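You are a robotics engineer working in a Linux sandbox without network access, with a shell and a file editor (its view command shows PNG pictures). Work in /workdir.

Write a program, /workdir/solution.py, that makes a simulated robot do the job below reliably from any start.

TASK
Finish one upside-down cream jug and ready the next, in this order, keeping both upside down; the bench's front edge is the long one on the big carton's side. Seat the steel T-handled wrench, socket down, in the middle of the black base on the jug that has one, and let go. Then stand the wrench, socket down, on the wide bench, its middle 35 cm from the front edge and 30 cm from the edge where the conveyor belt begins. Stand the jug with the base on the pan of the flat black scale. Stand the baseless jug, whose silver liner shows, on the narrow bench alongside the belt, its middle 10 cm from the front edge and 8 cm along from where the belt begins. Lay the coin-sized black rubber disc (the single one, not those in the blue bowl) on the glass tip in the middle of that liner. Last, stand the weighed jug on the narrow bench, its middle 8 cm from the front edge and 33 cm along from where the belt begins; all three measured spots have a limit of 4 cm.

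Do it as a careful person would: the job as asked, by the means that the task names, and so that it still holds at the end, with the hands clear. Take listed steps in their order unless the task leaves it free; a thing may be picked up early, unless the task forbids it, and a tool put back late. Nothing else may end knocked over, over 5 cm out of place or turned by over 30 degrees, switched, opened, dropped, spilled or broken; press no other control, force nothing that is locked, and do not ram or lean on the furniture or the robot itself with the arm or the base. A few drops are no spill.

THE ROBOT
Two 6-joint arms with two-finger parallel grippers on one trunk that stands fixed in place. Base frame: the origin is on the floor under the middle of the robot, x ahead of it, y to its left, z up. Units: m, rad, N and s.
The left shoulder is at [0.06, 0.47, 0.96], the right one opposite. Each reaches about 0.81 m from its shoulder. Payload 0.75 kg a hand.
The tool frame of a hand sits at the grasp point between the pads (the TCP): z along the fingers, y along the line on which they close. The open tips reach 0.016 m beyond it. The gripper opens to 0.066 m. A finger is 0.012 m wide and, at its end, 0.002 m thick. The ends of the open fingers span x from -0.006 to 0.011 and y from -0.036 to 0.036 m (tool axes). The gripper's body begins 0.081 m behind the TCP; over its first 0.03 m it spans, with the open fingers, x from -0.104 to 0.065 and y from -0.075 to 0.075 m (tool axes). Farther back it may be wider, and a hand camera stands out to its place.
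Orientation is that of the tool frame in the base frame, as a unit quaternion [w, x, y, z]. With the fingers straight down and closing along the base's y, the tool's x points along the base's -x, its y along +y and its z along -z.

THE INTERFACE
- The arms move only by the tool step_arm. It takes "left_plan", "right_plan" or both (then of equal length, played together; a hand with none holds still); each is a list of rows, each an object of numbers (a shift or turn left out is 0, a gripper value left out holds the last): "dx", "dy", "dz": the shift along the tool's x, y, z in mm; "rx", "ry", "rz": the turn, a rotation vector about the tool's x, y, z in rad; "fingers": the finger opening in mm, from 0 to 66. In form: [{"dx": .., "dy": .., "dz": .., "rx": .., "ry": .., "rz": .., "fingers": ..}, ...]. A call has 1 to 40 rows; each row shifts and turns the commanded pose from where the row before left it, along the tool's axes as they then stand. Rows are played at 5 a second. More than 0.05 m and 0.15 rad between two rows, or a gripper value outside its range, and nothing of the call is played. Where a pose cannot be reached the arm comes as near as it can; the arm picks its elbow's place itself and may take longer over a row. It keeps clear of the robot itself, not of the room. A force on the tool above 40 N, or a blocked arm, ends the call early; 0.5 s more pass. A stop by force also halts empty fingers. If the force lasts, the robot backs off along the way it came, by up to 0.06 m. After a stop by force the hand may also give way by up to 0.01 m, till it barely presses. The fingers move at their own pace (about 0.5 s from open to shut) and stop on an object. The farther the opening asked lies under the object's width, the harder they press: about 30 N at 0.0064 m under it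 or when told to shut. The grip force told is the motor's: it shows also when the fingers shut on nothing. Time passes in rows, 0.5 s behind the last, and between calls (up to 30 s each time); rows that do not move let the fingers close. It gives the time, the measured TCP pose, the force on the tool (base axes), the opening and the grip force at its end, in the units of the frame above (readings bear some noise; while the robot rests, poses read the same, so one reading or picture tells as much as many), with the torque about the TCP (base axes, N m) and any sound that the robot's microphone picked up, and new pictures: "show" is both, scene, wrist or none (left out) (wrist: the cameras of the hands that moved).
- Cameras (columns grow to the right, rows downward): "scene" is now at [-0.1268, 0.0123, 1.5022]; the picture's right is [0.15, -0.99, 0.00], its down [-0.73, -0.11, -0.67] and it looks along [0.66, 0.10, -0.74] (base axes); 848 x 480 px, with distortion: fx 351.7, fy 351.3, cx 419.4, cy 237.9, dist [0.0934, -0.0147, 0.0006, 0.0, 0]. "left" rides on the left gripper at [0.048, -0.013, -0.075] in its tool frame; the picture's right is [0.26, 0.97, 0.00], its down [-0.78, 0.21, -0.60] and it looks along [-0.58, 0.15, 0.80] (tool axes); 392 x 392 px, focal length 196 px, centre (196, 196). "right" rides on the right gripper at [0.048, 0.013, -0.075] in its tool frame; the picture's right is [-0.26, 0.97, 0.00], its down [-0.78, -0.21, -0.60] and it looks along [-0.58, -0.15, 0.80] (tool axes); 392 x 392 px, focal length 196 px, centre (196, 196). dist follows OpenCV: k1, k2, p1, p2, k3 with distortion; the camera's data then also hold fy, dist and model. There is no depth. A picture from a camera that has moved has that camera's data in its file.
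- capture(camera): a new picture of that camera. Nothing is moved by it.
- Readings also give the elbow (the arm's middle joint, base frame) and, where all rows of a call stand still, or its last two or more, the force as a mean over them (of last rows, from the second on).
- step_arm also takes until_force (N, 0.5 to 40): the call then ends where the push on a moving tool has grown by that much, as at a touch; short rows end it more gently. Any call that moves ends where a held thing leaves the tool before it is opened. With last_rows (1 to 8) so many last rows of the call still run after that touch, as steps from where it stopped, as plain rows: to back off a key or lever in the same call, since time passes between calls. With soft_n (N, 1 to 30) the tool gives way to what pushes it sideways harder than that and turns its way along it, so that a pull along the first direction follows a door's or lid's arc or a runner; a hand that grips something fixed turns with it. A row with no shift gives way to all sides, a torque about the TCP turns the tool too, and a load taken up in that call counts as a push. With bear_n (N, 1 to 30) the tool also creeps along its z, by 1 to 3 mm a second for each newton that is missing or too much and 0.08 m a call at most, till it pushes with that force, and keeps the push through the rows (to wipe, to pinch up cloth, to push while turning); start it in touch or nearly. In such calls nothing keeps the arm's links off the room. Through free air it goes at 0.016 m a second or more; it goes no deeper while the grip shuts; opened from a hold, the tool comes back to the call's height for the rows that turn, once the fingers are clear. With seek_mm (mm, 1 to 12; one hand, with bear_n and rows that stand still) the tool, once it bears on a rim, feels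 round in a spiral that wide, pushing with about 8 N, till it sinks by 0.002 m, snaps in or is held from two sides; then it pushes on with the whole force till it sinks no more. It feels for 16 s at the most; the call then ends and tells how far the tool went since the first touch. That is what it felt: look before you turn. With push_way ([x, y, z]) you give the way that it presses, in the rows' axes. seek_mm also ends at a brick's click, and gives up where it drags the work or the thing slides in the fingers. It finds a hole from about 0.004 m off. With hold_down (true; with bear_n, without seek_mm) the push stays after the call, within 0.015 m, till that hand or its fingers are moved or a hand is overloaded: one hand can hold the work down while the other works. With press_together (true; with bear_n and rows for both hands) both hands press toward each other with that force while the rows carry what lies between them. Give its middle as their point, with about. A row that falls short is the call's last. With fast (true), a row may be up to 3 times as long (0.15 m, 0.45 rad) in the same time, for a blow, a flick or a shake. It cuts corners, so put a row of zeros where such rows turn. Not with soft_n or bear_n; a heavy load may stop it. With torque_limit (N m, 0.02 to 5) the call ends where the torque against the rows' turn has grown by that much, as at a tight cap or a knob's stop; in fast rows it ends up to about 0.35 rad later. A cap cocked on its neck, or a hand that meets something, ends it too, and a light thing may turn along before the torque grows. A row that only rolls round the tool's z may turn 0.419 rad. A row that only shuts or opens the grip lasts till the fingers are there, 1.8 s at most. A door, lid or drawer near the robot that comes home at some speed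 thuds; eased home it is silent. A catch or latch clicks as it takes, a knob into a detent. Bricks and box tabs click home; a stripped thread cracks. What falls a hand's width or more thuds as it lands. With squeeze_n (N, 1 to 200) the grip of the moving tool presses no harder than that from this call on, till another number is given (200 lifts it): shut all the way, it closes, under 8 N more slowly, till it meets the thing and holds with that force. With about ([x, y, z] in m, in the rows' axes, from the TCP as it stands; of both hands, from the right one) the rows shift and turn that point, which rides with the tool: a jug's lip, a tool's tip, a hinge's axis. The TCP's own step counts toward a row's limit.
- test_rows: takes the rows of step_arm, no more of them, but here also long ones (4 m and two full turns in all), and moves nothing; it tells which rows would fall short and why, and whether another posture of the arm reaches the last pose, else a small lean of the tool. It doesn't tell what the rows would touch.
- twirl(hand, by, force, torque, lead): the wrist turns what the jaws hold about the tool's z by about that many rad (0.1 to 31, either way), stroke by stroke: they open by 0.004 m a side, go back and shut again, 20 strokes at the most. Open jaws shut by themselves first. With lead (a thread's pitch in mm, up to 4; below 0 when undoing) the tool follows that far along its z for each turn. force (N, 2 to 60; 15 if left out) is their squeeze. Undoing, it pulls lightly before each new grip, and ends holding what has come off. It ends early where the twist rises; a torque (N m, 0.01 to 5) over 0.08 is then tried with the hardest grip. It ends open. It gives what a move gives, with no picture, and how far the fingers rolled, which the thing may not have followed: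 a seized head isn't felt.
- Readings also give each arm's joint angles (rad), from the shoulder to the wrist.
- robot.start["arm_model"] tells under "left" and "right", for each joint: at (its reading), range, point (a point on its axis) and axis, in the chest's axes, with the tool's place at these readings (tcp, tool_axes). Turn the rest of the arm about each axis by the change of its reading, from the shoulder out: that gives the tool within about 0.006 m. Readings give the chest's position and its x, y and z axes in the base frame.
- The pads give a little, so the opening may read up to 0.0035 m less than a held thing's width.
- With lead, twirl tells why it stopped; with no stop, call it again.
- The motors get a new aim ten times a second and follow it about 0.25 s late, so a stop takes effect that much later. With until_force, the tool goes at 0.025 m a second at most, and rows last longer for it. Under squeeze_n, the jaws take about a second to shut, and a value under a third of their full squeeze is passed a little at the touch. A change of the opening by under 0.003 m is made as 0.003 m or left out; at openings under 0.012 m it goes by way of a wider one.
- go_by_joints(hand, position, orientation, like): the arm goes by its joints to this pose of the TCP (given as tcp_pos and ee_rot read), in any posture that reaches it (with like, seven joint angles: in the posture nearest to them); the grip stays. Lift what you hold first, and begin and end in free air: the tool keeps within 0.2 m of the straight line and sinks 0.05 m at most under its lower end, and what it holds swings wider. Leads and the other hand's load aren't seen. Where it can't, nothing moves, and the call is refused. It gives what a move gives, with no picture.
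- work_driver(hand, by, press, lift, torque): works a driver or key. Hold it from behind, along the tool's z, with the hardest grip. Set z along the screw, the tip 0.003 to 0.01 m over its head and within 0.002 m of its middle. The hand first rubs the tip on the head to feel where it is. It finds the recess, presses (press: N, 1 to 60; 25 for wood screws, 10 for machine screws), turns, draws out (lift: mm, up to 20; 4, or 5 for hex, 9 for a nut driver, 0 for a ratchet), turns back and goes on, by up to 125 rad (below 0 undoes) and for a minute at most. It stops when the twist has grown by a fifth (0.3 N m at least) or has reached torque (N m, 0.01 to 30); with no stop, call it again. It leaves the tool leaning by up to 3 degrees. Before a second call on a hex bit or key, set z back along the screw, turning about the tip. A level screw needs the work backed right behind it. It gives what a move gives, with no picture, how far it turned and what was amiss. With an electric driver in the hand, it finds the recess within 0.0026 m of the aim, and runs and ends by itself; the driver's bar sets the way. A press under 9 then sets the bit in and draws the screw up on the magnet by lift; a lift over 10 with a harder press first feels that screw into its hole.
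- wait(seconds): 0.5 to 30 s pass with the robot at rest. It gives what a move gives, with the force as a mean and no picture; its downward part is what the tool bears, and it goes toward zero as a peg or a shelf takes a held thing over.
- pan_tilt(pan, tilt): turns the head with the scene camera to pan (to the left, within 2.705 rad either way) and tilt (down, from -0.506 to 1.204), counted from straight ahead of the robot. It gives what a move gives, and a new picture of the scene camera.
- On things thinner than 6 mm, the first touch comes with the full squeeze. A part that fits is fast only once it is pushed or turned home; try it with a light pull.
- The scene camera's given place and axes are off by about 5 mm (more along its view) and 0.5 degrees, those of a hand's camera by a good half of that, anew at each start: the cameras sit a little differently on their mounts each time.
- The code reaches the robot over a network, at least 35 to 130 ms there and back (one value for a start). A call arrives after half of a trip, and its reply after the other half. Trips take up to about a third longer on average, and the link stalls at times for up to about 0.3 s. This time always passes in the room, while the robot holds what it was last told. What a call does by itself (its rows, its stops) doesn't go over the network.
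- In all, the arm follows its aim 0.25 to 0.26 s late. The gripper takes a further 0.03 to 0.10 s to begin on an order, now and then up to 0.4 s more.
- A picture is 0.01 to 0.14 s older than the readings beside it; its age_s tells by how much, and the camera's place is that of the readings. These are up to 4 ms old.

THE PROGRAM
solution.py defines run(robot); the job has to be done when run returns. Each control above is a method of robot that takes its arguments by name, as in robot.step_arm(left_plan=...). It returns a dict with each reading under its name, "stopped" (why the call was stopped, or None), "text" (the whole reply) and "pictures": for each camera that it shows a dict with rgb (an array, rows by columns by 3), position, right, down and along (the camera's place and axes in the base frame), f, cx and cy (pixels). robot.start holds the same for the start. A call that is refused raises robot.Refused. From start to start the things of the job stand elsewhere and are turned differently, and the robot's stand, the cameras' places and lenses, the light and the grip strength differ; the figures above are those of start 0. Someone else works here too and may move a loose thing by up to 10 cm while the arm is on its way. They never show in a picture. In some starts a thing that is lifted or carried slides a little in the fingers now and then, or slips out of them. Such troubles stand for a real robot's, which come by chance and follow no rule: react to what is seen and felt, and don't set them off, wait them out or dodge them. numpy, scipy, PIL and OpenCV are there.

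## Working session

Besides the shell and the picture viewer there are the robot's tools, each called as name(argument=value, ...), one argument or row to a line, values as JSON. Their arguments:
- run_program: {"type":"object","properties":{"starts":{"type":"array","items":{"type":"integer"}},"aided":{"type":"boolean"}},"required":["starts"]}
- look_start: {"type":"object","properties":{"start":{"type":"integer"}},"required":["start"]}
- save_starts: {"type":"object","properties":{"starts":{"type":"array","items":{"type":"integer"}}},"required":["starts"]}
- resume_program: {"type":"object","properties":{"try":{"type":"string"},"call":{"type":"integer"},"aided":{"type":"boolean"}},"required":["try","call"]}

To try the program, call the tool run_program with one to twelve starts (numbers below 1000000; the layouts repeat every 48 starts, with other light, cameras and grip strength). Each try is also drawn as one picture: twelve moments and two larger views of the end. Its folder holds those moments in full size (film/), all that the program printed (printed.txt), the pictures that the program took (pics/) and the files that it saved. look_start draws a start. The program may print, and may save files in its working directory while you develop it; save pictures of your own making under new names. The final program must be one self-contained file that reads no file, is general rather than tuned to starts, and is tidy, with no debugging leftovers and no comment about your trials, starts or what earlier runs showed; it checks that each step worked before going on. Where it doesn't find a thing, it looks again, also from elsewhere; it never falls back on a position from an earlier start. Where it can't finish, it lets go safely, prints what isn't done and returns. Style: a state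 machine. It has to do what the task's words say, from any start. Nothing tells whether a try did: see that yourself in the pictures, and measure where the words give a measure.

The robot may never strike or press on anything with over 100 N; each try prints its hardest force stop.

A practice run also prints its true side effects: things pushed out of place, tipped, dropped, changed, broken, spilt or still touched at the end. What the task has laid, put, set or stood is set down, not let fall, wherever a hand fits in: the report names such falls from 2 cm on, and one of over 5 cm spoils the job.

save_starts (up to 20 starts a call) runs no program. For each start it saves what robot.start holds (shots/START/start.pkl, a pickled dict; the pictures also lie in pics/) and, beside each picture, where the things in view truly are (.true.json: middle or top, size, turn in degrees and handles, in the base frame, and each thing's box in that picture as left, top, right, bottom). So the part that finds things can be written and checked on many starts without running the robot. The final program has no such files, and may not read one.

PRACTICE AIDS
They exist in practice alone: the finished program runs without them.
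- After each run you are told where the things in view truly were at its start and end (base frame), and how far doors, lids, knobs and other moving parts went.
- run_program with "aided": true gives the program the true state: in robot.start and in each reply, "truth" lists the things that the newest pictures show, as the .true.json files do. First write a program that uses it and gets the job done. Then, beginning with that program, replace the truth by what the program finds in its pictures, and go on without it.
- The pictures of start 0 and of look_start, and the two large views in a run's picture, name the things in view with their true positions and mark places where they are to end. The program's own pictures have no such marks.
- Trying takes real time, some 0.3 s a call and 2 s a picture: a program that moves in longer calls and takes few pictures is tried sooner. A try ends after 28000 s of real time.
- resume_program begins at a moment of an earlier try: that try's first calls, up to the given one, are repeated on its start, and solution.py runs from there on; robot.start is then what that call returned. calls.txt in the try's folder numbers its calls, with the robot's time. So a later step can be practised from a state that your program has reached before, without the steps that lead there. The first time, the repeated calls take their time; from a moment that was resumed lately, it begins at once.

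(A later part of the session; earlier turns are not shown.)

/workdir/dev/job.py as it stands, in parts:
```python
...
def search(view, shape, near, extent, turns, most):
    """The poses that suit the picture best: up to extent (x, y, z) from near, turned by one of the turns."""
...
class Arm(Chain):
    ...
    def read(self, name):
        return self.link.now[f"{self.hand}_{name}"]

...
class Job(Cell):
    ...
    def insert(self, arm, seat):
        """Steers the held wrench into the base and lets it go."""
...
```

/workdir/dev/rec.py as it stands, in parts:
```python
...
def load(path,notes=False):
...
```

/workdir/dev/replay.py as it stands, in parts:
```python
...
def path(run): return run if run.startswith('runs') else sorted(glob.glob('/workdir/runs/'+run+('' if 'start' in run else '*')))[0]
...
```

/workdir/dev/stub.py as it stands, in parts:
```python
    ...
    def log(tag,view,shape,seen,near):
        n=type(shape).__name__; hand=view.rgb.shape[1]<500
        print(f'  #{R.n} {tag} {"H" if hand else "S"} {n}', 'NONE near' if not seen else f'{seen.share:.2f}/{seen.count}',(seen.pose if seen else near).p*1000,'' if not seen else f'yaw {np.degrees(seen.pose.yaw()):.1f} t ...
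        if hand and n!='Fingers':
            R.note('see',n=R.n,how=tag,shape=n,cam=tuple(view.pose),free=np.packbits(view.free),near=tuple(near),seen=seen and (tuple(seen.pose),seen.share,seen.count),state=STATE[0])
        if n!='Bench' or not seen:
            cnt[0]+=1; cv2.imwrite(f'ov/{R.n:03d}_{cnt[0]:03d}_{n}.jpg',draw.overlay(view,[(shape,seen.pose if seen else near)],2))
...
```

```bash
cd /workdir && for r in 017_start1 019_start1 028_start12 028_start2; do echo "== $r"; grep -B4 -A3 'left the' runs/$r/out.txt | grep -v ' S \|by_joints' | cut -c1-200; done
```

```text
== 017_start1
  #15 find H Wrench 0.72/228 [ 391.2 -242.5  723. ] yaw 42.9 tilt [-0.2 -0.4] d [-0.  -3.2  0.9]
  #11-20 take w 9.9 off [-4.5  4.6  2. ] skew [ 2.  -1.3 -0.8] held-nominal [-0.4 -0.   0.4] cpu 0.3
  #22 held H Wrench 0.71/157 [ 388.5 -243.   751.6] yaw 42.7 tilt [-0.  -0.2] d [-1.2 -1.1  0.3]
  #21-22 check_load w 9.9 socket w [ 386. -238.  784.] y-136 t0 z0.748 cpu 0.6
Trouble while seating the wrench in the base: the right arm was stopped: stopped in row 6 (right hand): the held thing left the tool; the commanded pose is now the measured one.
#24 let_go t=49.8 
#26 seat_wrench t=54.0 socket w [ 384. -216.  756.] y-158 t0 z0.72; based va [383. -48. 841.] y78 t0 z0.72; baseless [474. 179. 841.] y9 t0 z0.72; rubber t [ 380. -160.  724.] y-90 t0 z0.72
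--
  #28-28 choose right z [0.31, 0.15, -0.94] p [ 392.4 -220.6  788.9] q [ 37.8  22.1 120.3  -5.9  18.9  17.8] dyaw 5 q [52.6 18.2 72.7 -5.3 71.  23.2] cpu 0.0
  #30 find H Wrench 0.76/163 [ 383.3 -222.9  719.7] yaw 21.3 tilt [-1.   0.9] d [-2.6 -5.4 -2.4]
  #32 find H Wrench 0.68/218 [ 386.4 -224.1  721.6] yaw 20.5 tilt [-0.8 -0.2] d [-0.5 -3.7  1.2]
  #28-36 take w 10.1 off [-4.7  1.5  0.4] skew [ 1.6 -2.5 -0.6] held-nominal [-0.6  0.  -0.2] cpu 0.3
Trouble while seating the wrench in the base: the right arm was stopped: stopped in row 6 (right hand): the held thing left the tool; the commanded pose is now the measured one.
#37 let_go t=74.7 
#39 seat_wrench t=78.9 socket w [ 387. -217.  756.] y-160 t0 z0.72; based va [383. -48. 841.] y78 t0 z0.72; baseless [474. 179. 841.] y9 t0 z0.72; rubber t [ 380. -160.  724.] y-90 t0 z0.72
--
  #41-41 choose right z [0.45, 0.16, -0.88] p [ 395.  -221.7  789.1] q [ 40.1  21.4 124.7 -41.1  11.5  60. ] dyaw 12 q [54.  13.8 80.9 -9.7 60.8 26.3] cpu 0.0
  #43 find H Wrench 0.62/135 [ 390.6 -227.   719.7] yaw 17.4 tilt [-0.5  0.1] d [ 1.1 -6.1 -0.7]
  #45 find H Wrench 0.71/226 [ 392.7 -228.7  721.3] yaw 18.2 tilt [-0.7 -0.9] d [ 1.  -2.6  1.4]
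  #41-49 take w 10.6 off [-3.5 -3.4 -0.1] skew [ 1.2 -2.7 -0.4] held-nominal [-0.2  0.  -0.5] cpu 0.3
Trouble while seating the wrench in the base: the right arm was stopped: stopped in row 6 (right hand): the held thing left the tool; the commanded pose is now the measured one.
#50 let_go t=103.9 
#52 seat_wrench t=108.3 socket w [ 389. -219.  756.] y-161 t0 z0.72; based va [383. -48. 841.] y78 t0 z0.72; baseless [474. 179. 841.] y9 t0 z0.72; rubber t [ 380. -160.  724.] y-90 t0 z0.72
--
  #245-245 choose right z [0.12, 0.08, -0.99] p [ 414.4 -317.9  983.4] q [ 21.8   2.6 101.9   3.   69.1 -12. ] dyaw -11 q [ 27.4   2.4 102.2   0.9  68.5   5.7] cpu 0.1
  #247 find H BasedJug 0.96/207 [ 378.2 -261.7  729.4] yaw 84.8 tilt [ 1.8 -0.5] d [4.1 7.5 5.8]
  #249 find H BasedJug 0.78/185 [ 378.8 -274.2  726.5] yaw 84.1 tilt [ 0.4 -0.1] d [ 3.9 -0.6 -1.7]
  #245-253 take w 22.4 off [-12.1   3.6   8.2] skew [ 2.7 -0.5 -0.7] held-nominal [-0.1 -0.7 -0. ] cpu 0.3
Trouble while standing the weighed jug on the narrow bench: the right arm was stopped: stopped in row 5 (right hand): the held thing left the tool; the commanded pose is now the measured one.
#254 let_go t=490.9 
#256 stand_weighed t=495.1 socket w [658. 404. 756.] y-105 t0 z0.72; based va [ 369. -263.  841.] y101 t0 z0.72; baseless [406.  26. 841.] y20 t0 z0.72; rubber t [374.  15. 951.] y-119 t25 z0.939
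== 019_start1
  #81 find H BasedJug 0.74/175 [373.5 -78.  720.2] yaw 78.2 tilt [ 0.2 -0.1] d [ 3.5 -0.8 -1.3]
  #77-85 take w 23.4 off [-11.3  -4.3   0.1] skew [ 0.7 -2.6  0.1] held-nominal [-0.7  0.4  0.1] cpu 0.3
  #87 held H BasedJug 0.72/94 [364.8 -83.5 754.8] yaw 79.6 tilt [-0.2  1.8] d [ 0.5 -0.8 -0.1]
  #86-87 check_load w 23.2 based va [377. -53. 875.] y80 t2 z0.75 cpu 1.7
Trouble while standing the jug with the base on the scale: the right arm was stopped: stopped in row 9 (right hand): the held thing left the tool; the commanded pose is now the measured one.
#89 let_go t=193.5 
#91 weigh_jug t=197.9 socket w [667. 394. 756.] y-115 t0 z0.72; based va [423. -61. 841.] y77 t1 z0.719; baseless [474. 179. 841.] y9 t0 z0.72; rubber t [ 380. -160.  724.] y-90 t1 z0.72
== 028_start12
  #200 find H Disc 1.00/81 [ 426.7 -251.3  719.1] yaw -0.6 tilt [1.4 0.8] d [ 2.5 -0.   0.1]
  #205 find H Disc 0.99/89 [ 428.2 -252.5  718.3] yaw -0.6 tilt [1.8 1.9] d [ 1.6 -1.2 -0.8]
  #199-205 straddle_disc [ 0.3  1.5 -1.1] cpu 0.2
  #194-206 take w 23.4 off [-5.1  4.8 -1.8] skew [-4.2 -2.1  1.4] held-nominal [0.3 0.5 0.2] cpu 0.4
  #207 STOP stretch 0.378 the right arm was stopped: stopped in row 4 (right hand): the held thing left the tool; the commanded pose is now the measured one
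Trouble while laying the disc on the glass tip: the right arm was stopped: stopped in row 4 (right hand): the held thing left the tool; the commanded pose is now the measured one.
#207 let_go t=437.1 
#210 lay_disc t=442.3 socket w [707. 296. 756.] y-98 t0 z0.72; based va [ 588. -192.  859.] y70 t0 z0.738; baseless [462. -86. 841.] y-6 t0 z0.72; rubber t [ 432. -257.  724.] y-92 t0 z0.72
== 028_start2
  #243 held H Disc 0.60/44 [430.1 -37.  944.3] yaw -15.6 tilt [8.8 3.5] d [-3.7 -3.8  1. ]
  #243-243 check_load w 21.8 rubber t [434. -36. 951.] y-111 t12 z0.944 cpu 0.6
  #243 find H BaselessJug 0.71/79 [432.9 -35.3 717.1] yaw -4.0 tilt [-0.4 -0.1] d [0.1 0.4 0.2]
  #242-243 compare est [1.6 0.3 3.2] [-0.7  0.6 -0.2] true [-0.   0.1  4. ] t12 dyaw 26.0 cpu 0.7
  #244 STOP stretch 0.536 the right arm was stopped: stopped in row 3 (right hand): the held thing left the tool; the commanded pose is now the measured one
Trouble with the disc: the right arm was stopped: stopped in row 3 (right hand): the held thing left the tool; the commanded pose is now the measured one.
  #245 STOP stretch 0.539 the right arm was stopped: stopped in row 3 (right hand): the held thing left the tool; the commanded pose is now the measured one
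Trouble while laying the disc on the glass tip: the right arm was stopped: stopped in row 3 (right hand): the held thing left the tool; the commanded pose is now the measured one.
#245 let_go t=442.4 
#248 lay_disc t=447.5 socket w [698. 368. 756.] y-81 t0 z0.72; based va [ 601. -150.  859.] y76 t0 z0.738; baseless [459. -37. 841.] y-2 t0 z0.72; rubber t [427. -32. 952.] y-103 t26 z0.941
--
  #261 find H BaselessJug 0.68/123 [433.1 -31.6 720.2] yaw -11.0 tilt [ 0.1 -0. ] d [-0.3  0.8  0.2]
  #266 find H BaselessJug 0.64/94 [431.6 -32.5 720.6] yaw -11.0 tilt [-0.4  0.3] d [0.1 1.2 0.4]
  #260-266 straddle_disc [ 1.  -1.3 -0.7] cpu 0.3
  #255-267 take w 23.6 off [ 1.5 -6.8  0.6] skew [-2.3 -0.8  1.5] held-nominal [-0.3  1.2  1. ] cpu 3.1
  #268 STOP stretch 0.519 the right arm was stopped: stopped in row 4 (right hand): the held thing left the tool; the commanded pose is now the measured one
Trouble while laying the disc on the glass tip: the right arm was stopped: stopped in row 4 (right hand): the held thing left the tool; the commanded pose is now the measured one.
#268 let_go t=496.7 
#271 lay_disc t=502.1 socket w [698. 368. 756.] y-81 t0 z0.72; based va [ 601. -150.  859.] y76 t0 z0.738; baseless [459. -37. 841.] y-2 t0 z0.72; rubber t [430. -30. 952.] y-108 t26 z0.94
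--
  #406 held H Disc 0.48/32 [443.8 -18.8 949. ] yaw -14.5 tilt [-8.8 -3.1] d [ 9.8 14.2 -5.8]
  #406-406 check_load w 22.0 rubber t [436. -33. 964.] y-116 t26 z0.952 cpu 0.6
  #406 find H BaselessJug 0.71/92 [431.8 -35.8 717.7] yaw -4.8 tilt [-0.6  0.1] d [-0.2  0.1  0.2]
  #405-406 compare est [ 0.8 -0.1 14. ] [ 0.1  0.  -0.2] true [ 2.   3.1 17. ] t26 dyaw 21.0 cpu 0.7
  #425 STOP stretch 0.522 the right arm was stopped: stopped in row 1 (right hand): the held thing left the tool; the commanded pose is now the measured one
Trouble with the disc: the right arm was stopped: stopped in row 1 (right hand): the held thing left the tool; the commanded pose is now the measured one.
--
  #725 find H BaselessJug 0.65/119 [435.8 -30.7 712.3] yaw -4.0 tilt [0.1 0.4] d [-0.2 -0.3  0.3]
  #730 find H BaselessJug 0.59/82 [437.4 -31.1 712.4] yaw -4.0 tilt [0.6 0.3] d [ 1.4 -2.2  0.1]
  #724-730 straddle_disc [ 0.1 -1.  -2.1] cpu 0.3
  #719-731 take w 20.6 off [  5.8 -11.   -7.6] skew [ 2.  -2.9 -5.1] held-nominal [ 0.8 -0.9 -0.5] cpu 2.5
  #732 STOP stretch 0.572 the left arm was stopped: stopped in row 4 (left hand): the held thing left the tool; the commanded pose is now the measured one
Trouble while laying the disc on the glass tip: the left arm was stopped: stopped in row 4 (left hand): the held thing left the tool; the commanded pose is now the measured one.
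#732 let_go t=1034.0 
#735 lay_disc t=1039.1 socket w [698. 368. 756.] y-81 t0 z0.72; based va [ 601. -150.  859.] y76 t0 z0.738; baseless [461. -36. 841.] y-2 t0 z0.72; rubber t [446. -36. 951.] y-128 t25 z0.939
--
  #937 held H Disc 0.59/39 [433.1 -31.6 966.1] yaw -5.1 tilt [-7.  13.3] d [-0.  -1.   5.4]
  #937-937 check_load w 24.0 rubber t [437. -33. 966.] y-147 t25 z0.956 cpu 0.7
  #937 find H BaselessJug 0.72/96 [434.6 -29.8 719.3] yaw -8.1 tilt [ 0.2 -0.1] d [-0.8 -0.4  0.2]
  #936-937 compare est [ 0.7  0.6 18.3] [0.1 0.1 0. ] true [ 1.   1.7 19. ] t25 dyaw -9.0 cpu 0.8
  #955 STOP stretch 0.528 the right arm was stopped: stopped in row 1 (right hand): the held thing left the tool; the commanded pose is now the measured one
Trouble with the disc: the right arm was stopped: stopped in row 1 (right hand): the held thing left the tool; the commanded pose is now the measured one.
```

```bash
cd /workdir && sed -n '20,26p;35,39p;48,52p' runs/017_start1/calls.txt | cut -c1-260; echo; sed -n '86,91p' runs/019_start1/calls.txt | cut -c1-260; cat dev/rec.py | head -50; grep -c . runs/017_start1/out.txt; grep '^Trouble' runs/017_start1/out.txt | cut -c1-140; grep '^Trouble' runs/018_start1/out.txt | cut -c1-140; echo; grep '^Trouble' runs/019_start1/out.txt | cut -c1-140;  echo; grep '^Trouble' runs/012_start1/out.txt | cut -c1-140
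```

```text
20 43.2 s step_arm
21 45.0 s step_arm
22 45.8 s step_arm
23 47.4 s step_arm
24 49.8 s step_arm
25 51.8 s step_arm
26 54.0 s step_arm
35 70.5 s step_arm
36 72.5 s step_arm
37 74.7 s step_arm
38 76.7 s step_arm
39 78.9 s step_arm
48 99.8 s step_arm
49 101.8 s step_arm
50 103.9 s step_arm
51 106.1 s step_arm
52 108.3 s step_arm

86 186.7 s step_arm
87 187.7 s step_arm
88 190.8 s step_arm
89 193.5 s step_arm
90 195.7 s step_arm
91 197.9 s step_arm
import pickle, cv2, numpy as np, time, copy
def pack(r):
    r=dict(r); r.pop('text',None) if len(r.get('text',''))>3000 else None
    P={}
    for k,c in r.get('pictures',{}).items():
        c=dict(c); c['rgb']=cv2.imencode('.png',c['rgb'],[cv2.IMWRITE_PNG_COMPRESSION,1])[1]; P[k]=c
    r['pictures']=P
    return r
def unpack(r):
    for c in r.get('pictures',{}).values():
        if c['rgb'].ndim<3: c['rgb']=cv2.imdecode(c['rgb'],cv2.IMREAD_COLOR)
    return r
class Rec:
    def __init__(s,robot):
        s.robot=robot; s.start=robot.start; s.Refused=robot.Refused; s.f=open('log.pkl','wb'); s.n=0
        s.last=robot.start; s.truth=robot.start.get('truth')
        pickle.dump(('start',{},pack(robot.start)),s.f)
    def __getattr__(s,name):
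        def call(**kw):
            try: r=getattr(s.robot,name)(**kw)
            except s.Refused as e:
                s.note('refused',n=s.n,name=name,kw=kw,why=str(e)); print(f'  #{s.n} REFUSED {name} {e}'); raise
            s.n+=1; s.last=r
            if 'truth' in r: s.truth=r['truth']
            pickle.dump((name,kw,pack(r)),s.f); s.f.flush()
            return r
        return call
    def note(s,tag,**kw):
        pickle.dump(('note',dict(tag=tag,**kw),{}),s.f); s.f.flush()
def load(path,notes=False):
    import os
    if os.path.isdir(path): path+='/log.pkl'
    out=[]
    with open(path,'rb') as f:
        while True:
            try: n,k,r=pickle.load(f)
            except EOFError: break
            if n=='note' and not notes: continue
            out.append((n,k,unpack(r)))
    return out
def thing(truth,name,near=None):
    T=[t for t in truth if t['name']==name]
    if near is not None: T.sort(key=lambda t:np.linalg.norm(np.array(t.get('centre',t.get('top')))[:len(near)]-near))
    return T[0] if T else None
def restore(J,m):
    S=pickle.load(open('/workdir/dev/state.pkl','rb'))
    def back(x): return getattr(m,x[0])(*[back(v) for v in x[1]]) if isinstance(x,tuple) and isinstance(x[0],str) else x
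    for h,d in S['arms'].items():
        for n,v in d.items(): setattr(J.arms[h],n,back(v))
    J.things={n:back(p) for n,p in S['things'].items()}; J.bench=back(S['bench'])
239
Trouble while seating the wrench in the base: the right arm was stopped: stopped in row 6 (right hand): the held thing left the tool; the co
Trouble while seating the wrench in the base: the right arm was stopped: stopped in row 6 (right hand): the held thing left the tool; the co
Trouble while seating the wrench in the base: the right arm was stopped: stopped in row 6 (right hand): the held thing left the tool; the co
Trouble while standing the wrench on the wide bench: the wrench is not where it was.
Trouble while standing the weighed jug on the narrow bench: the right arm was stopped: stopped in row 5 (right hand): the held thing left th

Trouble while standing the jug with the base on the scale: the right arm was stopped: stopped in row 9 (right hand): the held thing left the
Trouble while laying the disc on the glass tip: the disc is not where it was.
Trouble while laying the disc on the glass tip: the disc is not where it was.
Trouble while laying the disc on the glass tip: the disc is not where it was.
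Trouble while laying the disc on the glass tip: the disc is not where it was.
Trouble while laying the disc on the glass tip: the disc is not where it was.
Trouble while laying the disc on the glass tip: the disc is not where it was.
Trouble while laying the disc on the glass tip: the disc is not where it was.
Trouble while laying the disc on the glass tip: the disc is not where it was.
Trouble while laying the disc on the glass tip: the disc is not where it was.
Trouble while laying the disc on the glass tip: the disc is not where it was.
Trouble while letting go: the left arm cannot reach [0.3 0.  1.1].
Trouble while laying the disc on the glass tip: the disc is not where it was.
grep: runs/018_start1/out.txt: No such file or directory
```

```bash
cd /workdir && cat > /tmp/sl.py <<'E'
import sys; sys.path.insert(0,'/workdir/dev')
import rec, numpy as np
np.set_printoptions(precision=3,suppress=True,linewidth=200)
for run,calls,name in (('017_start1',[21,22,23,24,36,37,49,50,253,254],None),('019_start1',[85,86,87,88,89],None)):
    L=rec.load('/workdir/runs/'+run)
    for c in calls:
        n,k,r=L[c]
        plan=k.get('right_plan',[])
        print(run,c,n,len(plan),{a:b for a,b in k.items() if 'plan' not in a},'fingers',[p['fingers'] for p in plan if 'fingers' in p],'w',r['right_gripper_width'],'gf',r['right_grip_force'],r['right_tcp_pos'],r['stopped'] and r['stopped'][:60], r.get('sound'))
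        if r['stopped']:
            print('   ',r['text'][:500].replace('\n',' | '))
            print('   ',[(round(p['dx']),round(p['dy']),round(p['dz'])) for p in plan])
E
./py /tmp/sl.py
```

```text
017_start1 21 step_arm 6 {} fingers [] w 0.0099 gf 27.2 [0.3904, -0.2411, 0.8195] None None
017_start1 22 step_arm 1 {'show': 'wrist'} fingers [] w 0.0099 gf 26.7 [0.3906, -0.2409, 0.8198] None None
017_start1 23 step_arm 2 {} fingers [] w 0.0099 gf 27.2 [0.3936, -0.2399, 0.8223] None None
017_start1 24 step_arm 29 {} fingers [] w 0.0 gf 21.3 [0.4173, -0.2212, 0.9192] stopped in row 6 (right hand): the held thing left the tool; None
    clock: 49.8 | left_tcp_pos: [0.2831, 0.5241, 1.1527] | left_ee_rot: [0.055, -0.006, 0.998, 0.011] | left_wrist_force: [-3.0, -1.6, -4.3] | left_ft_torque: [0.06, -0.36, -0.01] | left_gripper_width: 0.0659 | left_grip_force: 0.1 | left_joint angles: [-0.243, -0.452, 0.0, 1.7, 0.005, 1.782, -0.23] | left_elbow: [-0.015, 0.4509, 1.2558] | right_tcp_pos: [0.4173, -0.2212, 0.9192] | right_ee_rot: [0.147, -0.361, 0.916, 0.091] | right_wrist_force: [-0.2, -1.6, 0.9] | right_ft_torque: [-0.01, 0.13, -0.02] | right_gripper_width:
    [(-12, -1, -15), (-9, 0, -10), (-13, 1, -16), (-15, 1, -21), (-16, 1, -26), (-14, 1, -30), (-11, 1, -33), (-8, 1, -33), (-4, 1, -32), (-1, 1, -28), (1, 1, -23), (1, 0, -15), (1, 0, -5), (-3, 2, 15), (-7, 3, 1), (-10, 5, 2), (-12, 8, 3), (-13, 10, 3), (-12, 11, 4), (-11, 12, 4), (-9, 13, 4), (-7, 12, 4), (-5, 10, 3), (-3, 7, 2), (-1, 2, 1), (1, -1, -14), (3, 0, 10), (4, 0, 10), (2, 0, 4)]
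017_start1 36 step_arm 6 {'squeeze_n': 200.0} fingers [0.0] w 0.0101 gf 26.8 [0.3887, -0.2229, 0.7906] None None
017_start1 37 step_arm 6 {} fingers [] w 0.0 gf 21.5 [0.3914, -0.2224, 0.8255] stopped in row 6 (right hand): the held thing left the tool; None
    clock: 74.7 | left_tcp_pos: [0.2831, 0.5242, 1.1534] | left_ee_rot: [0.055, -0.006, 0.998, 0.011] | left_wrist_force: [-3.0, -0.8, -3.8] | left_ft_torque: [0.07, -0.27, 0.0] | left_gripper_width: 0.0659 | left_grip_force: 0.0 | left_joint angles: [-0.243, -0.45, 0.0, 1.696, 0.005, 1.785, -0.23] | left_elbow: [-0.0149, 0.4521, 1.256] | right_tcp_pos: [0.3914, -0.2224, 0.8255] | right_ee_rot: [0.156, -0.166, 0.973, 0.041] | right_wrist_force: [-0.7, -2.3, -0.4] | right_ft_torque: [0.12, -0.01, -0.06] | right_gripper_width:
    [(-11, 2, -18), (-4, 1, -6), (-2, 0, -7), (-2, 0, -7), (-2, 0, -5), (-1, 0, -2)]
017_start1 49 step_arm 6 {'squeeze_n': 200.0} fingers [0.0] w 0.0106 gf 27.1 [0.3946, -0.2268, 0.7912] None None
017_start1 50 step_arm 6 {} fingers [] w 0.0 gf 21.2 [0.3957, -0.2274, 0.8239] stopped in row 6 (right hand): the held thing left the tool; None
    clock: 103.9 | left_tcp_pos: [0.283, 0.5243, 1.1537] | left_ee_rot: [0.054, -0.007, 0.998, 0.011] | left_wrist_force: [-0.4, 0.3, -0.6] | left_ft_torque: [0.03, -0.06, 0.0] | left_gripper_width: 0.0659 | left_grip_force: 0.1 | left_joint angles: [-0.243, -0.449, 0.0, 1.693, 0.005, 1.787, -0.23] | left_elbow: [-0.0141, 0.452, 1.2559] | right_tcp_pos: [0.3957, -0.2274, 0.8239] | right_ee_rot: [0.229, -0.148, 0.961, 0.05] | right_wrist_force: [0.1, -2.0, 0.5] | right_ft_torque: [0.29, -0.09, 0.01] | right_gripper_width: 0.0
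    [(-16, 2, -16), (-2, 0, -5), (-4, 1, -7), (-3, 0, -7), (-2, 0, -5), (-1, 0, -2)]
017_start1 253 step_arm 6 {'squeeze_n': 200.0} fingers [0.0] w 0.0224 gf 27.0 [0.4108, -0.3132, 0.989] None None
017_start1 254 step_arm 5 {} fingers [] w 0.0 gf 20.5 [0.4076, -0.3124, 1.0138] stopped in row 5 (right hand): the held thing left the tool; None
    clock: 490.9 | left_tcp_pos: [0.2763, 0.5185, 1.1543] | left_ee_rot: [0.048, -0.055, 0.997, -0.017] | left_wrist_force: [1.7, 0.5, 0.1] | left_ft_torque: [0.03, 0.0, 0.02] | left_gripper_width: 0.0659 | left_grip_force: 0.0 | left_joint angles: [-0.271, -0.457, 0.0, 1.696, 0.056, 1.817, -0.145] | left_elbow: [-0.016, 0.4489, 1.2551] | right_tcp_pos: [0.4076, -0.3124, 1.0138] | right_ee_rot: [0.063, -0.329, 0.941, 0.045] | right_wrist_force: [0.2, 1.1, 0.1] | right_ft_torque: [-0.07, -0.09, -0.02] | right_gripper_width: 0
    [(-3, 1, -22), (-1, 2, -5), (-1, 1, -6), (-1, 1, -5), (0, 0, -2)]
019_start1 85 step_arm 6 {'squeeze_n': 200.0} fingers [0.0] w 0.0234 gf 27.1 [0.385, -0.1262, 0.9825] None None
019_start1 86 step_arm 8 {} fingers [] w 0.0232 gf 26.7 [0.383, -0.1279, 1.0177] None None
019_start1 87 step_arm 1 {'show': 'wrist'} fingers [] w 0.0232 gf 26.9 [0.3832, -0.1279, 1.0181] None None
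019_start1 88 step_arm 3 {} fingers [] w 0.0232 gf 26.7 [0.3824, -0.1253, 1.0233] None None
019_start1 89 step_arm 18 {} fingers [] w 0.0 gf 20.4 [0.4537, -0.1514, 1.0311] stopped in row 9 (right hand): the held thing left the tool; None
    clock: 193.5 | left_tcp_pos: [0.2806, 0.5218, 1.1511] | left_ee_rot: [0.059, -0.024, 0.998, 0.015] | left_wrist_force: [-2.7, -0.8, -4.2] | left_ft_torque: [0.07, -0.32, -0.02] | left_gripper_width: 0.0659 | left_grip_force: 0.1 | left_joint angles: [-0.227, -0.468, 0.0, 1.717, -0.007, 1.772, -0.18] | left_elbow: [-0.02, 0.452, 1.2549] | right_tcp_pos: [0.4537, -0.1514, 1.0311] | right_ee_rot: [0.218, -0.117, 0.968, 0.034] | right_wrist_force: [-0.4, 1.1, 0.3] | right_ft_torque: [-0.17, 0.06, -0.08] | right_gripper_width
    [(4, -1, 18), (-4, -1, 2), (-5, -4, 3), (-7, -5, 4), (-8, -7, 4), (-9, -7, 4), (-9, -9, 5), (-11, -8, 5), (-11, -8, 5), (-11, -8, 5), (-11, -8, 5), (-10, -8, 5), (-10, -7, 4), (-9, -6, 4), (-7, -5, 3), (-5, -4, 2), (-3, -2, 2), (-1, -1, 1)]
```

```bash
cd /workdir && cat > /tmp/gf.py <<'E'
import sys,re,glob,pickle; sys.path.insert(0,'/workdir/dev')
import numpy as np
def load(path):
    out=[]
    with open(path+'/log.pkl','rb') as f:
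        while True:
            try: n,k,r=pickle.load(f)
            except EOFError: break
            if n!='note': out.append((n,k,r))
    return out
for run in sorted(glob.glob('/workdir/runs/03[245]*')):
    t=open(run+'/out.txt').read()
    m=re.search(r'#(\d+)-\d+ choose left z \[(.*?)\].*?\n.*?#\d+-(\d+) take w ([\d.]+)',t,re.S)
    c=int(m.group(3)); L=load(run)
    print(run[-12:],m.group(2),'w',m.group(4),'gf',[L[c+i][2]['left_grip_force'] for i in range(5)],'w',[L[c+i][2]['left_gripper_width'] for i in range(6)])
E
./py /tmp/gf.py
```

```text
s/032_start0 0.38, -0.85, -0.36 w 8.1 gf [29.6, 30.3, 29.8, 29.9, 30.3] w [0.0081, 0.0081, 0.0081, 0.0081, 0.0081, 0.0081]
/032_start10 0.51, -0.78, -0.36 w 5.3 gf [32.5, 32.3, 33.3, 33.1, 33.3] w [0.0053, 0.0053, 0.0053, 0.0053, 0.0053, 0.0053]
/032_start15 0.46, -0.7, -0.54 w 7.4 gf [22.8, 23.3, 22.7, 23.1, 23.3] w [0.0074, 0.0074, 0.0074, 0.0074, 0.0075, 0.0074]
s/032_start2 0.38, -0.85, -0.36 w 10.0 gf [33.2, 32.7, 33.8, 32.9, 33.0] w [0.01, 0.01, 0.01, 0.01, 0.01, 0.01]
s/032_start4 0.49, -0.74, -0.45 w 6.6 gf [33.2, 33.3, 33.2, 33.3, 32.9] w [0.0066, 0.0066, 0.0066, 0.0066, 0.0066, 0.0066]
s/032_start5 0.48, -0.75, -0.45 w 8.3 gf [28.1, 28.4, 27.8, 28.2, 28.1] w [0.0083, 0.0083, 0.0083, 0.0083, 0.007, 0.007]
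s/034_start1 0.64, -0.68, -0.36 w 10.6 gf [27.3, 27.2, 27.0, 26.7, 26.8] w [0.0106, 0.0106, 0.0106, 0.0106, 0.0106, 0.0106]
/034_start10 0.48, -0.8, -0.36 w 7.4 gf [33.4, 32.6, 33.3, 33.2, 32.8] w [0.0074, 0.0074, 0.0074, 0.0074, 0.0074, 0.0074]
/034_start12 0.52, -0.77, -0.36 w 8.3 gf [26.9, 26.5, 26.9, 26.6, 27.3] w [0.0083, 0.0083, 0.0083, 0.0083, 0.0083, 0.0083]
s/034_start6 0.51, -0.78, -0.36 w 5.4 gf [32.8, 32.7, 32.7, 32.8, 33.1] w [0.0054, 0.0054, 0.0054, 0.0054, 0.0054, 0.0054]
/035_start13 0.51, -0.78, -0.36 w 5.8 gf [32.8, 32.6, 32.9, 33.2, 33.7] w [0.0058, 0.0058, 0.0058, 0.0058, 0.0058, 0.0058]
/035_start18 0.54, -0.76, -0.36 w 7.0 gf [33.5, 33.0, 33.2, 33.4, 33.5] w [0.007, 0.007, 0.007, 0.007, 0.007, 0.007]
/035_start26 0.58, -0.67, -0.45 w 7.2 gf [32.7, 33.0, 32.5, 33.0, 32.8] w [0.0072, 0.0072, 0.0072, 0.0072, 0.0072, 0.0072]
s/035_start3 0.51, -0.73, -0.45 w 7.3 gf [33.1, 32.9, 32.9, 33.1, 32.6] w [0.0073, 0.0073, 0.0073, 0.0073, 0.0073, 0.0073]
s/035_start7 0.53, -0.77, -0.36 w 6.5 gf [32.6, 32.7, 33.2, 32.6, 33.4] w [0.0065, 0.0065, 0.0065, 0.0065, 0.0065, 0.0065]
s/035_start9 0.5, -0.74, -0.45 w 7.2 gf [33.4, 33.2, 32.8, 32.7, 33.1] w [0.0072, 0.0072, 0.0072, 0.0072, 0.0072, 0.0072]
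```

```bash
cd /workdir && cat dev/plan.py; awk '/^#.*stand_wrench/{f=1} /^#.*weigh_jug/{f=0} f' runs/035_start7/out.txt | grep -v ' S ' | cut -c1-175 | head -50
```

```text
import sys,pickle; sys.path.insert(0,'/workdir/dev')
from job import *
np.set_printoptions(suppress=True,precision=0,linewidth=220)
class Fake:
    class Refused(Exception): pass
    def __init__(s): s.start=pickle.load(open('/workdir/shots/0/start.pkl','rb'))
def cell(x,y):
    J=Job(Fake()); J.bench=B=upright((x,y,.72))
    J.things={'based':B@upright((.078,-.172,0),np.radians(78)),'baseless':B@upright((.15,.09,0),np.radians(180)),'stack':B@upright((.159,-.5,0)),'wrench':B@upright((.088,-.338,0),np.radians(44)),'disc':B@upright((.08,-.26,0)),'scale':B@upright((.25,-.268,0))}
    return J
CL=[(.25,0),(.25,.05),(.3,0),(.3,.05),(.3,.1),(.35,0),(.35,.05)]
def show(J,name,c):
    arm,h,g=c; T=J.things[name]@h.tool; a,b=arm.solve(T),arm.solve(g@h.tool)
    f=lambda q:f'{np.degrees(q)} s {arm.stretch(q):.3f} r {length((arm.forward(q).p-arm.shoulder)[:2]):.2f}'
    print(f'  {name:8} {arm.hand:5} {f(a)} -> {f(b)}')
if __name__=='__main__':
  for x,y in CL:
    J=cell(x,y); print(x,y)
    jug,wrench=J.things['based'],J.things['wrench']
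    seats=[jug@upright(BasedJug.SEAT*UP,np.pi/4+k*np.pi/2) for k in range(4)]
    c=J.choose('wrench',[(s,.3*abs(wrap(s.yaw()-wrench.yaw()))+J.onward_strain(s)) for s in seats]); show(J,'wrench',c); J.things['wrench']=c[2]
    for name,place,later in (('wrench',J.spot_of('wrench'),()),('based',J.pan(),[J.spot_of('baseless').p]),('baseless',J.spot_of('baseless'),[J.spot_of('based').p]),('disc',None,()),('based',J.spot_of('based'),())):
        G=J.goals(name,J.things[name],place,later) if place else [(upright(J.things['baseless'].put(BaselessJug.SEAT*UP),yaw),.2*abs(yaw)) for yaw in np.arange(-12,12)*np.pi/12]
        c=J.choose(name,G); show(J,name,c); J.things[name]=c[2]
#48 stand_wrench t=90.1 socket w [ 379. -173. 1000.] y-146 t0 z0.964; based va [ 383. -148.  841.] y78 t0 z0.72; baseless [445.  74. 841.] y180 t0 z0.72; rubber t [ 380. -260.
  #50-50 choose left z [0.53, -0.77, -0.36] p [ 329.6 -206.4 1029.1] q [ 72.6  43.7  52.8 -47.1  22.3 -38.7] dyaw 30 q [ 19.7  48.6 100.   -8.5 -37.6 -85.3] cpu 0.1
  #52 find H WrenchedJug 0.73/182 [ 375.4 -167.3  723.8] yaw 80.5 tilt [ 0.7 -0.1] d [1.6 1.5 3.9]
  #54 find H WrenchedJug 0.62/145 [ 378.3 -178.4  720.8] yaw 80.6 tilt [0.3 0.3] d [ 4.6 -7.5 -4.2]
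  #50-63 take w 6.5 off [ 6.1 -7.6  0.9] skew [-0.6 -0.2 -0.4] held-nominal [ 1.6 -2.9 -1. ] cpu 2.6
  #66 held H Wrench 0.64/87 [ 381.4 -190.1  995.3] yaw 22.0 tilt [3.1 9.8] d [  8.9 -14.1  -5.4]
  #65-66 check_load w 6.5 socket w [ 383. -173. 1033.] y-150 t11 z0.981 cpu 1.5
  #67 STOP stretch 0.588 the left arm was stopped: stopped in row 6 (left hand): the force on the tool passed its limit at 40 N (the readings are from after the stop); the com
  #68 STOP stretch 0.590 the left arm was stopped: stopped in row 5 (left hand): the force on the tool passed its limit at 40 N (the readings are from after the stop); the com
  #69 STOP stretch 0.590 the left arm was stopped: stopped in row 5 (left hand): the force on the tool passed its limit at 40 N (the readings are from after the stop); the com
  #70 STOP stretch 0.588 the left arm was stopped: stopped in row 3 (left hand): the force on the tool passed its limit at 40 N (the readings are from after the stop); the com
Trouble with the wrench: the left arm was stopped: stopped in row 3 (left hand): the force on the tool passed its limit at 40 N (the readings are from after the stop); the com
  #73 STOP stretch 0.594 the left arm was stopped: stopped in row 3 (left hand): the force on the tool passed its limit at 40 N (the readings are from after the stop); the com
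  #74 STOP stretch 0.594 the left arm was stopped: stopped in row 3 (left hand): the force on the tool passed its limit at 40 N (the readings are from after the stop); the com
  #75 STOP stretch 0.594 the left arm was stopped: stopped in row 3 (left hand): the force on the tool passed its limit at 40 N (the readings are from after the stop); the com
  #76 STOP stretch 0.592 the left arm was stopped: stopped in row 3 (left hand): the force on the tool passed its limit at 40 N (the readings are from after the stop); the com
Trouble with the wrench: the left arm was stopped: stopped in row 3 (left hand): the force on the tool passed its limit at 40 N (the readings are from after the stop); the com
  #77 STOP stretch 0.592 the left arm was stopped: stopped in row 3 (left hand): the force on the tool passed its limit at 40 N (the readings are from after the stop); the com
  #78 STOP stretch 0.592 the left arm was stopped: stopped in row 5 (left hand): the force on the tool passed its limit at 40 N (the readings are from after the stop); the com
  #79 STOP stretch 0.592 the left arm was stopped: stopped in row 4 (left hand): the force on the tool passed its limit at 40 N (the readings are from after the stop); the com
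  #80 STOP stretch 0.592 the left arm was stopped: stopped in row 3 (left hand): the force on the tool passed its limit at 40 N (the readings are from after the stop); the com
Trouble while standing the wrench on the wide bench: the left arm was stopped: stopped in row 3 (left hand): the force on the tool passed its limit at 40 N (the readings are f
#80 let_go t=152.3 
  #82 STOP stretch 0.597 the left arm was stopped: stopped in row 1 (left hand): the force on the tool passed its limit at 40 N (the readings are from after the stop); the com
  #84 STOP stretch 0.523 the left arm was stopped: stopped (left hand): the force on the tool passed its limit at 40 N (the readings are from after the stop); the commanded po
  #84-85 by_joints [ 23.5  48.6  78.  -15.  -12.8 -77.7] [ 23.8  48.7  78.9 -17.1 -12.9 -76.2] t 165.2 cpu 0.0
  #87 held H Wrench 0.38/64 [641.4 263.  765.5] yaw 41.6 tilt [-2.3  3.3] d [ -2.  -21.1  -1.1]
  #86-87 check_load w 6.1 socket w [650. 269. 794.] y-164 t13 z0.733 cpu 1.7
  #89 held H Wrench 0.39/69 [645.9 264.6 747.9] yaw 36.9 tilt [-1.9  3.8] d [ -0.1 -22.4  -1.7]
  #88-89 check_load w 6.1 socket w [654. 271. 777.] y-164 t12 z0.717 cpu 1.6
  #90-94 touch_down True lag [ -5.5   3.2 -10.6] F [-11.7, 5.9, 9.5] cpu 0.0
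  #100-101 by_joints [ 25.   38.9 128.9   6.1 -66.4 -95.2] [ 25.   38.8 129.    6.1 -66.7 -95.2] t 192.1 cpu 0.0
#101 stand_wrench t=192.1 socket w [619. 273. 756.] y-170 t0 z0.72; based va [ 384. -148.  841.] y77 t0 z0.72; baseless [445.  74. 841.] y180 t0 z0.72; rubber t [ 380. -260.  
  #102-103 by_joints [  5.2   6.4 113.5   4.   18.  -54.8] [  5.4   7.4 113.7   4.6  17.9 -55.6] t 196.0 cpu 0.0
  #105-105 choose left z [0.47, 0.09, -0.88] p [617.5 275.2 782.8] q [ 24.4  46.4  77.  -27.1  35.3  53.4] dyaw -30 q [15.4 48.2 73.4  5.2 30.1 -8.7] cpu 0.0
  #107 find H Wrench 0.84/189 [620.1 274.2 723.2] yaw 9.7 tilt [ 0.4 -0.2] d [0.4 6.9 2.4]
  #109 find H Wrench 0.79/282 [618.9 271.9 722.5] yaw 10.1 tilt [0.3 0.2] d [-0.4 -1.3 -0.4]
  #105-114 take w 7.1 off [ 5.6 -3.   2.6] skew [-0.2  0.1 -0.6] held-nominal [-0.  -0.3  1.6] cpu 0.4
  #117 held H Wrench 0.58/107 [618.5 272.1 752.7] yaw 10.2 tilt [ 0.1 -0.4] d [-0.4  0.3 -0.3]
  #116-117 check_load w 7.1 socket w [619. 274. 786.] y-170 t0 z0.75 cpu 1.6
  #119 held H Wrench 0.63/118 [647.9 298.  762.7] yaw -19.6 tilt [0.1 0.2] d [ 0.1  0.3 -0.5]
  #118-119 check_load w 7.1 socket w [649. 299. 797.] y160 t1 z0.76 cpu 1.7
  #121 held H Wrench 0.58/108 [648.  298.1 742. ] yaw -19.5 tilt [0.2 0.3] d [-0.1 -0.3  0.1]
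  #120-121 check_load w 7.1 socket w [649. 299. 776.] y161 t1 z0.74 cpu 1.5
  #122-127 touch_down True lag [-3.8  1.  -6.2] F [-1.7, 0.4, 6.2] cpu 0.0
#131 stand_wrench t=246.5 socket w [650. 299. 756.] y160 t0 z0.72; based va [ 384. -148.  841.] y77 t0 z0.72; baseless [445.  74. 841.] y180 t0 z0.72; rubber t [ 380. -260.  7
```

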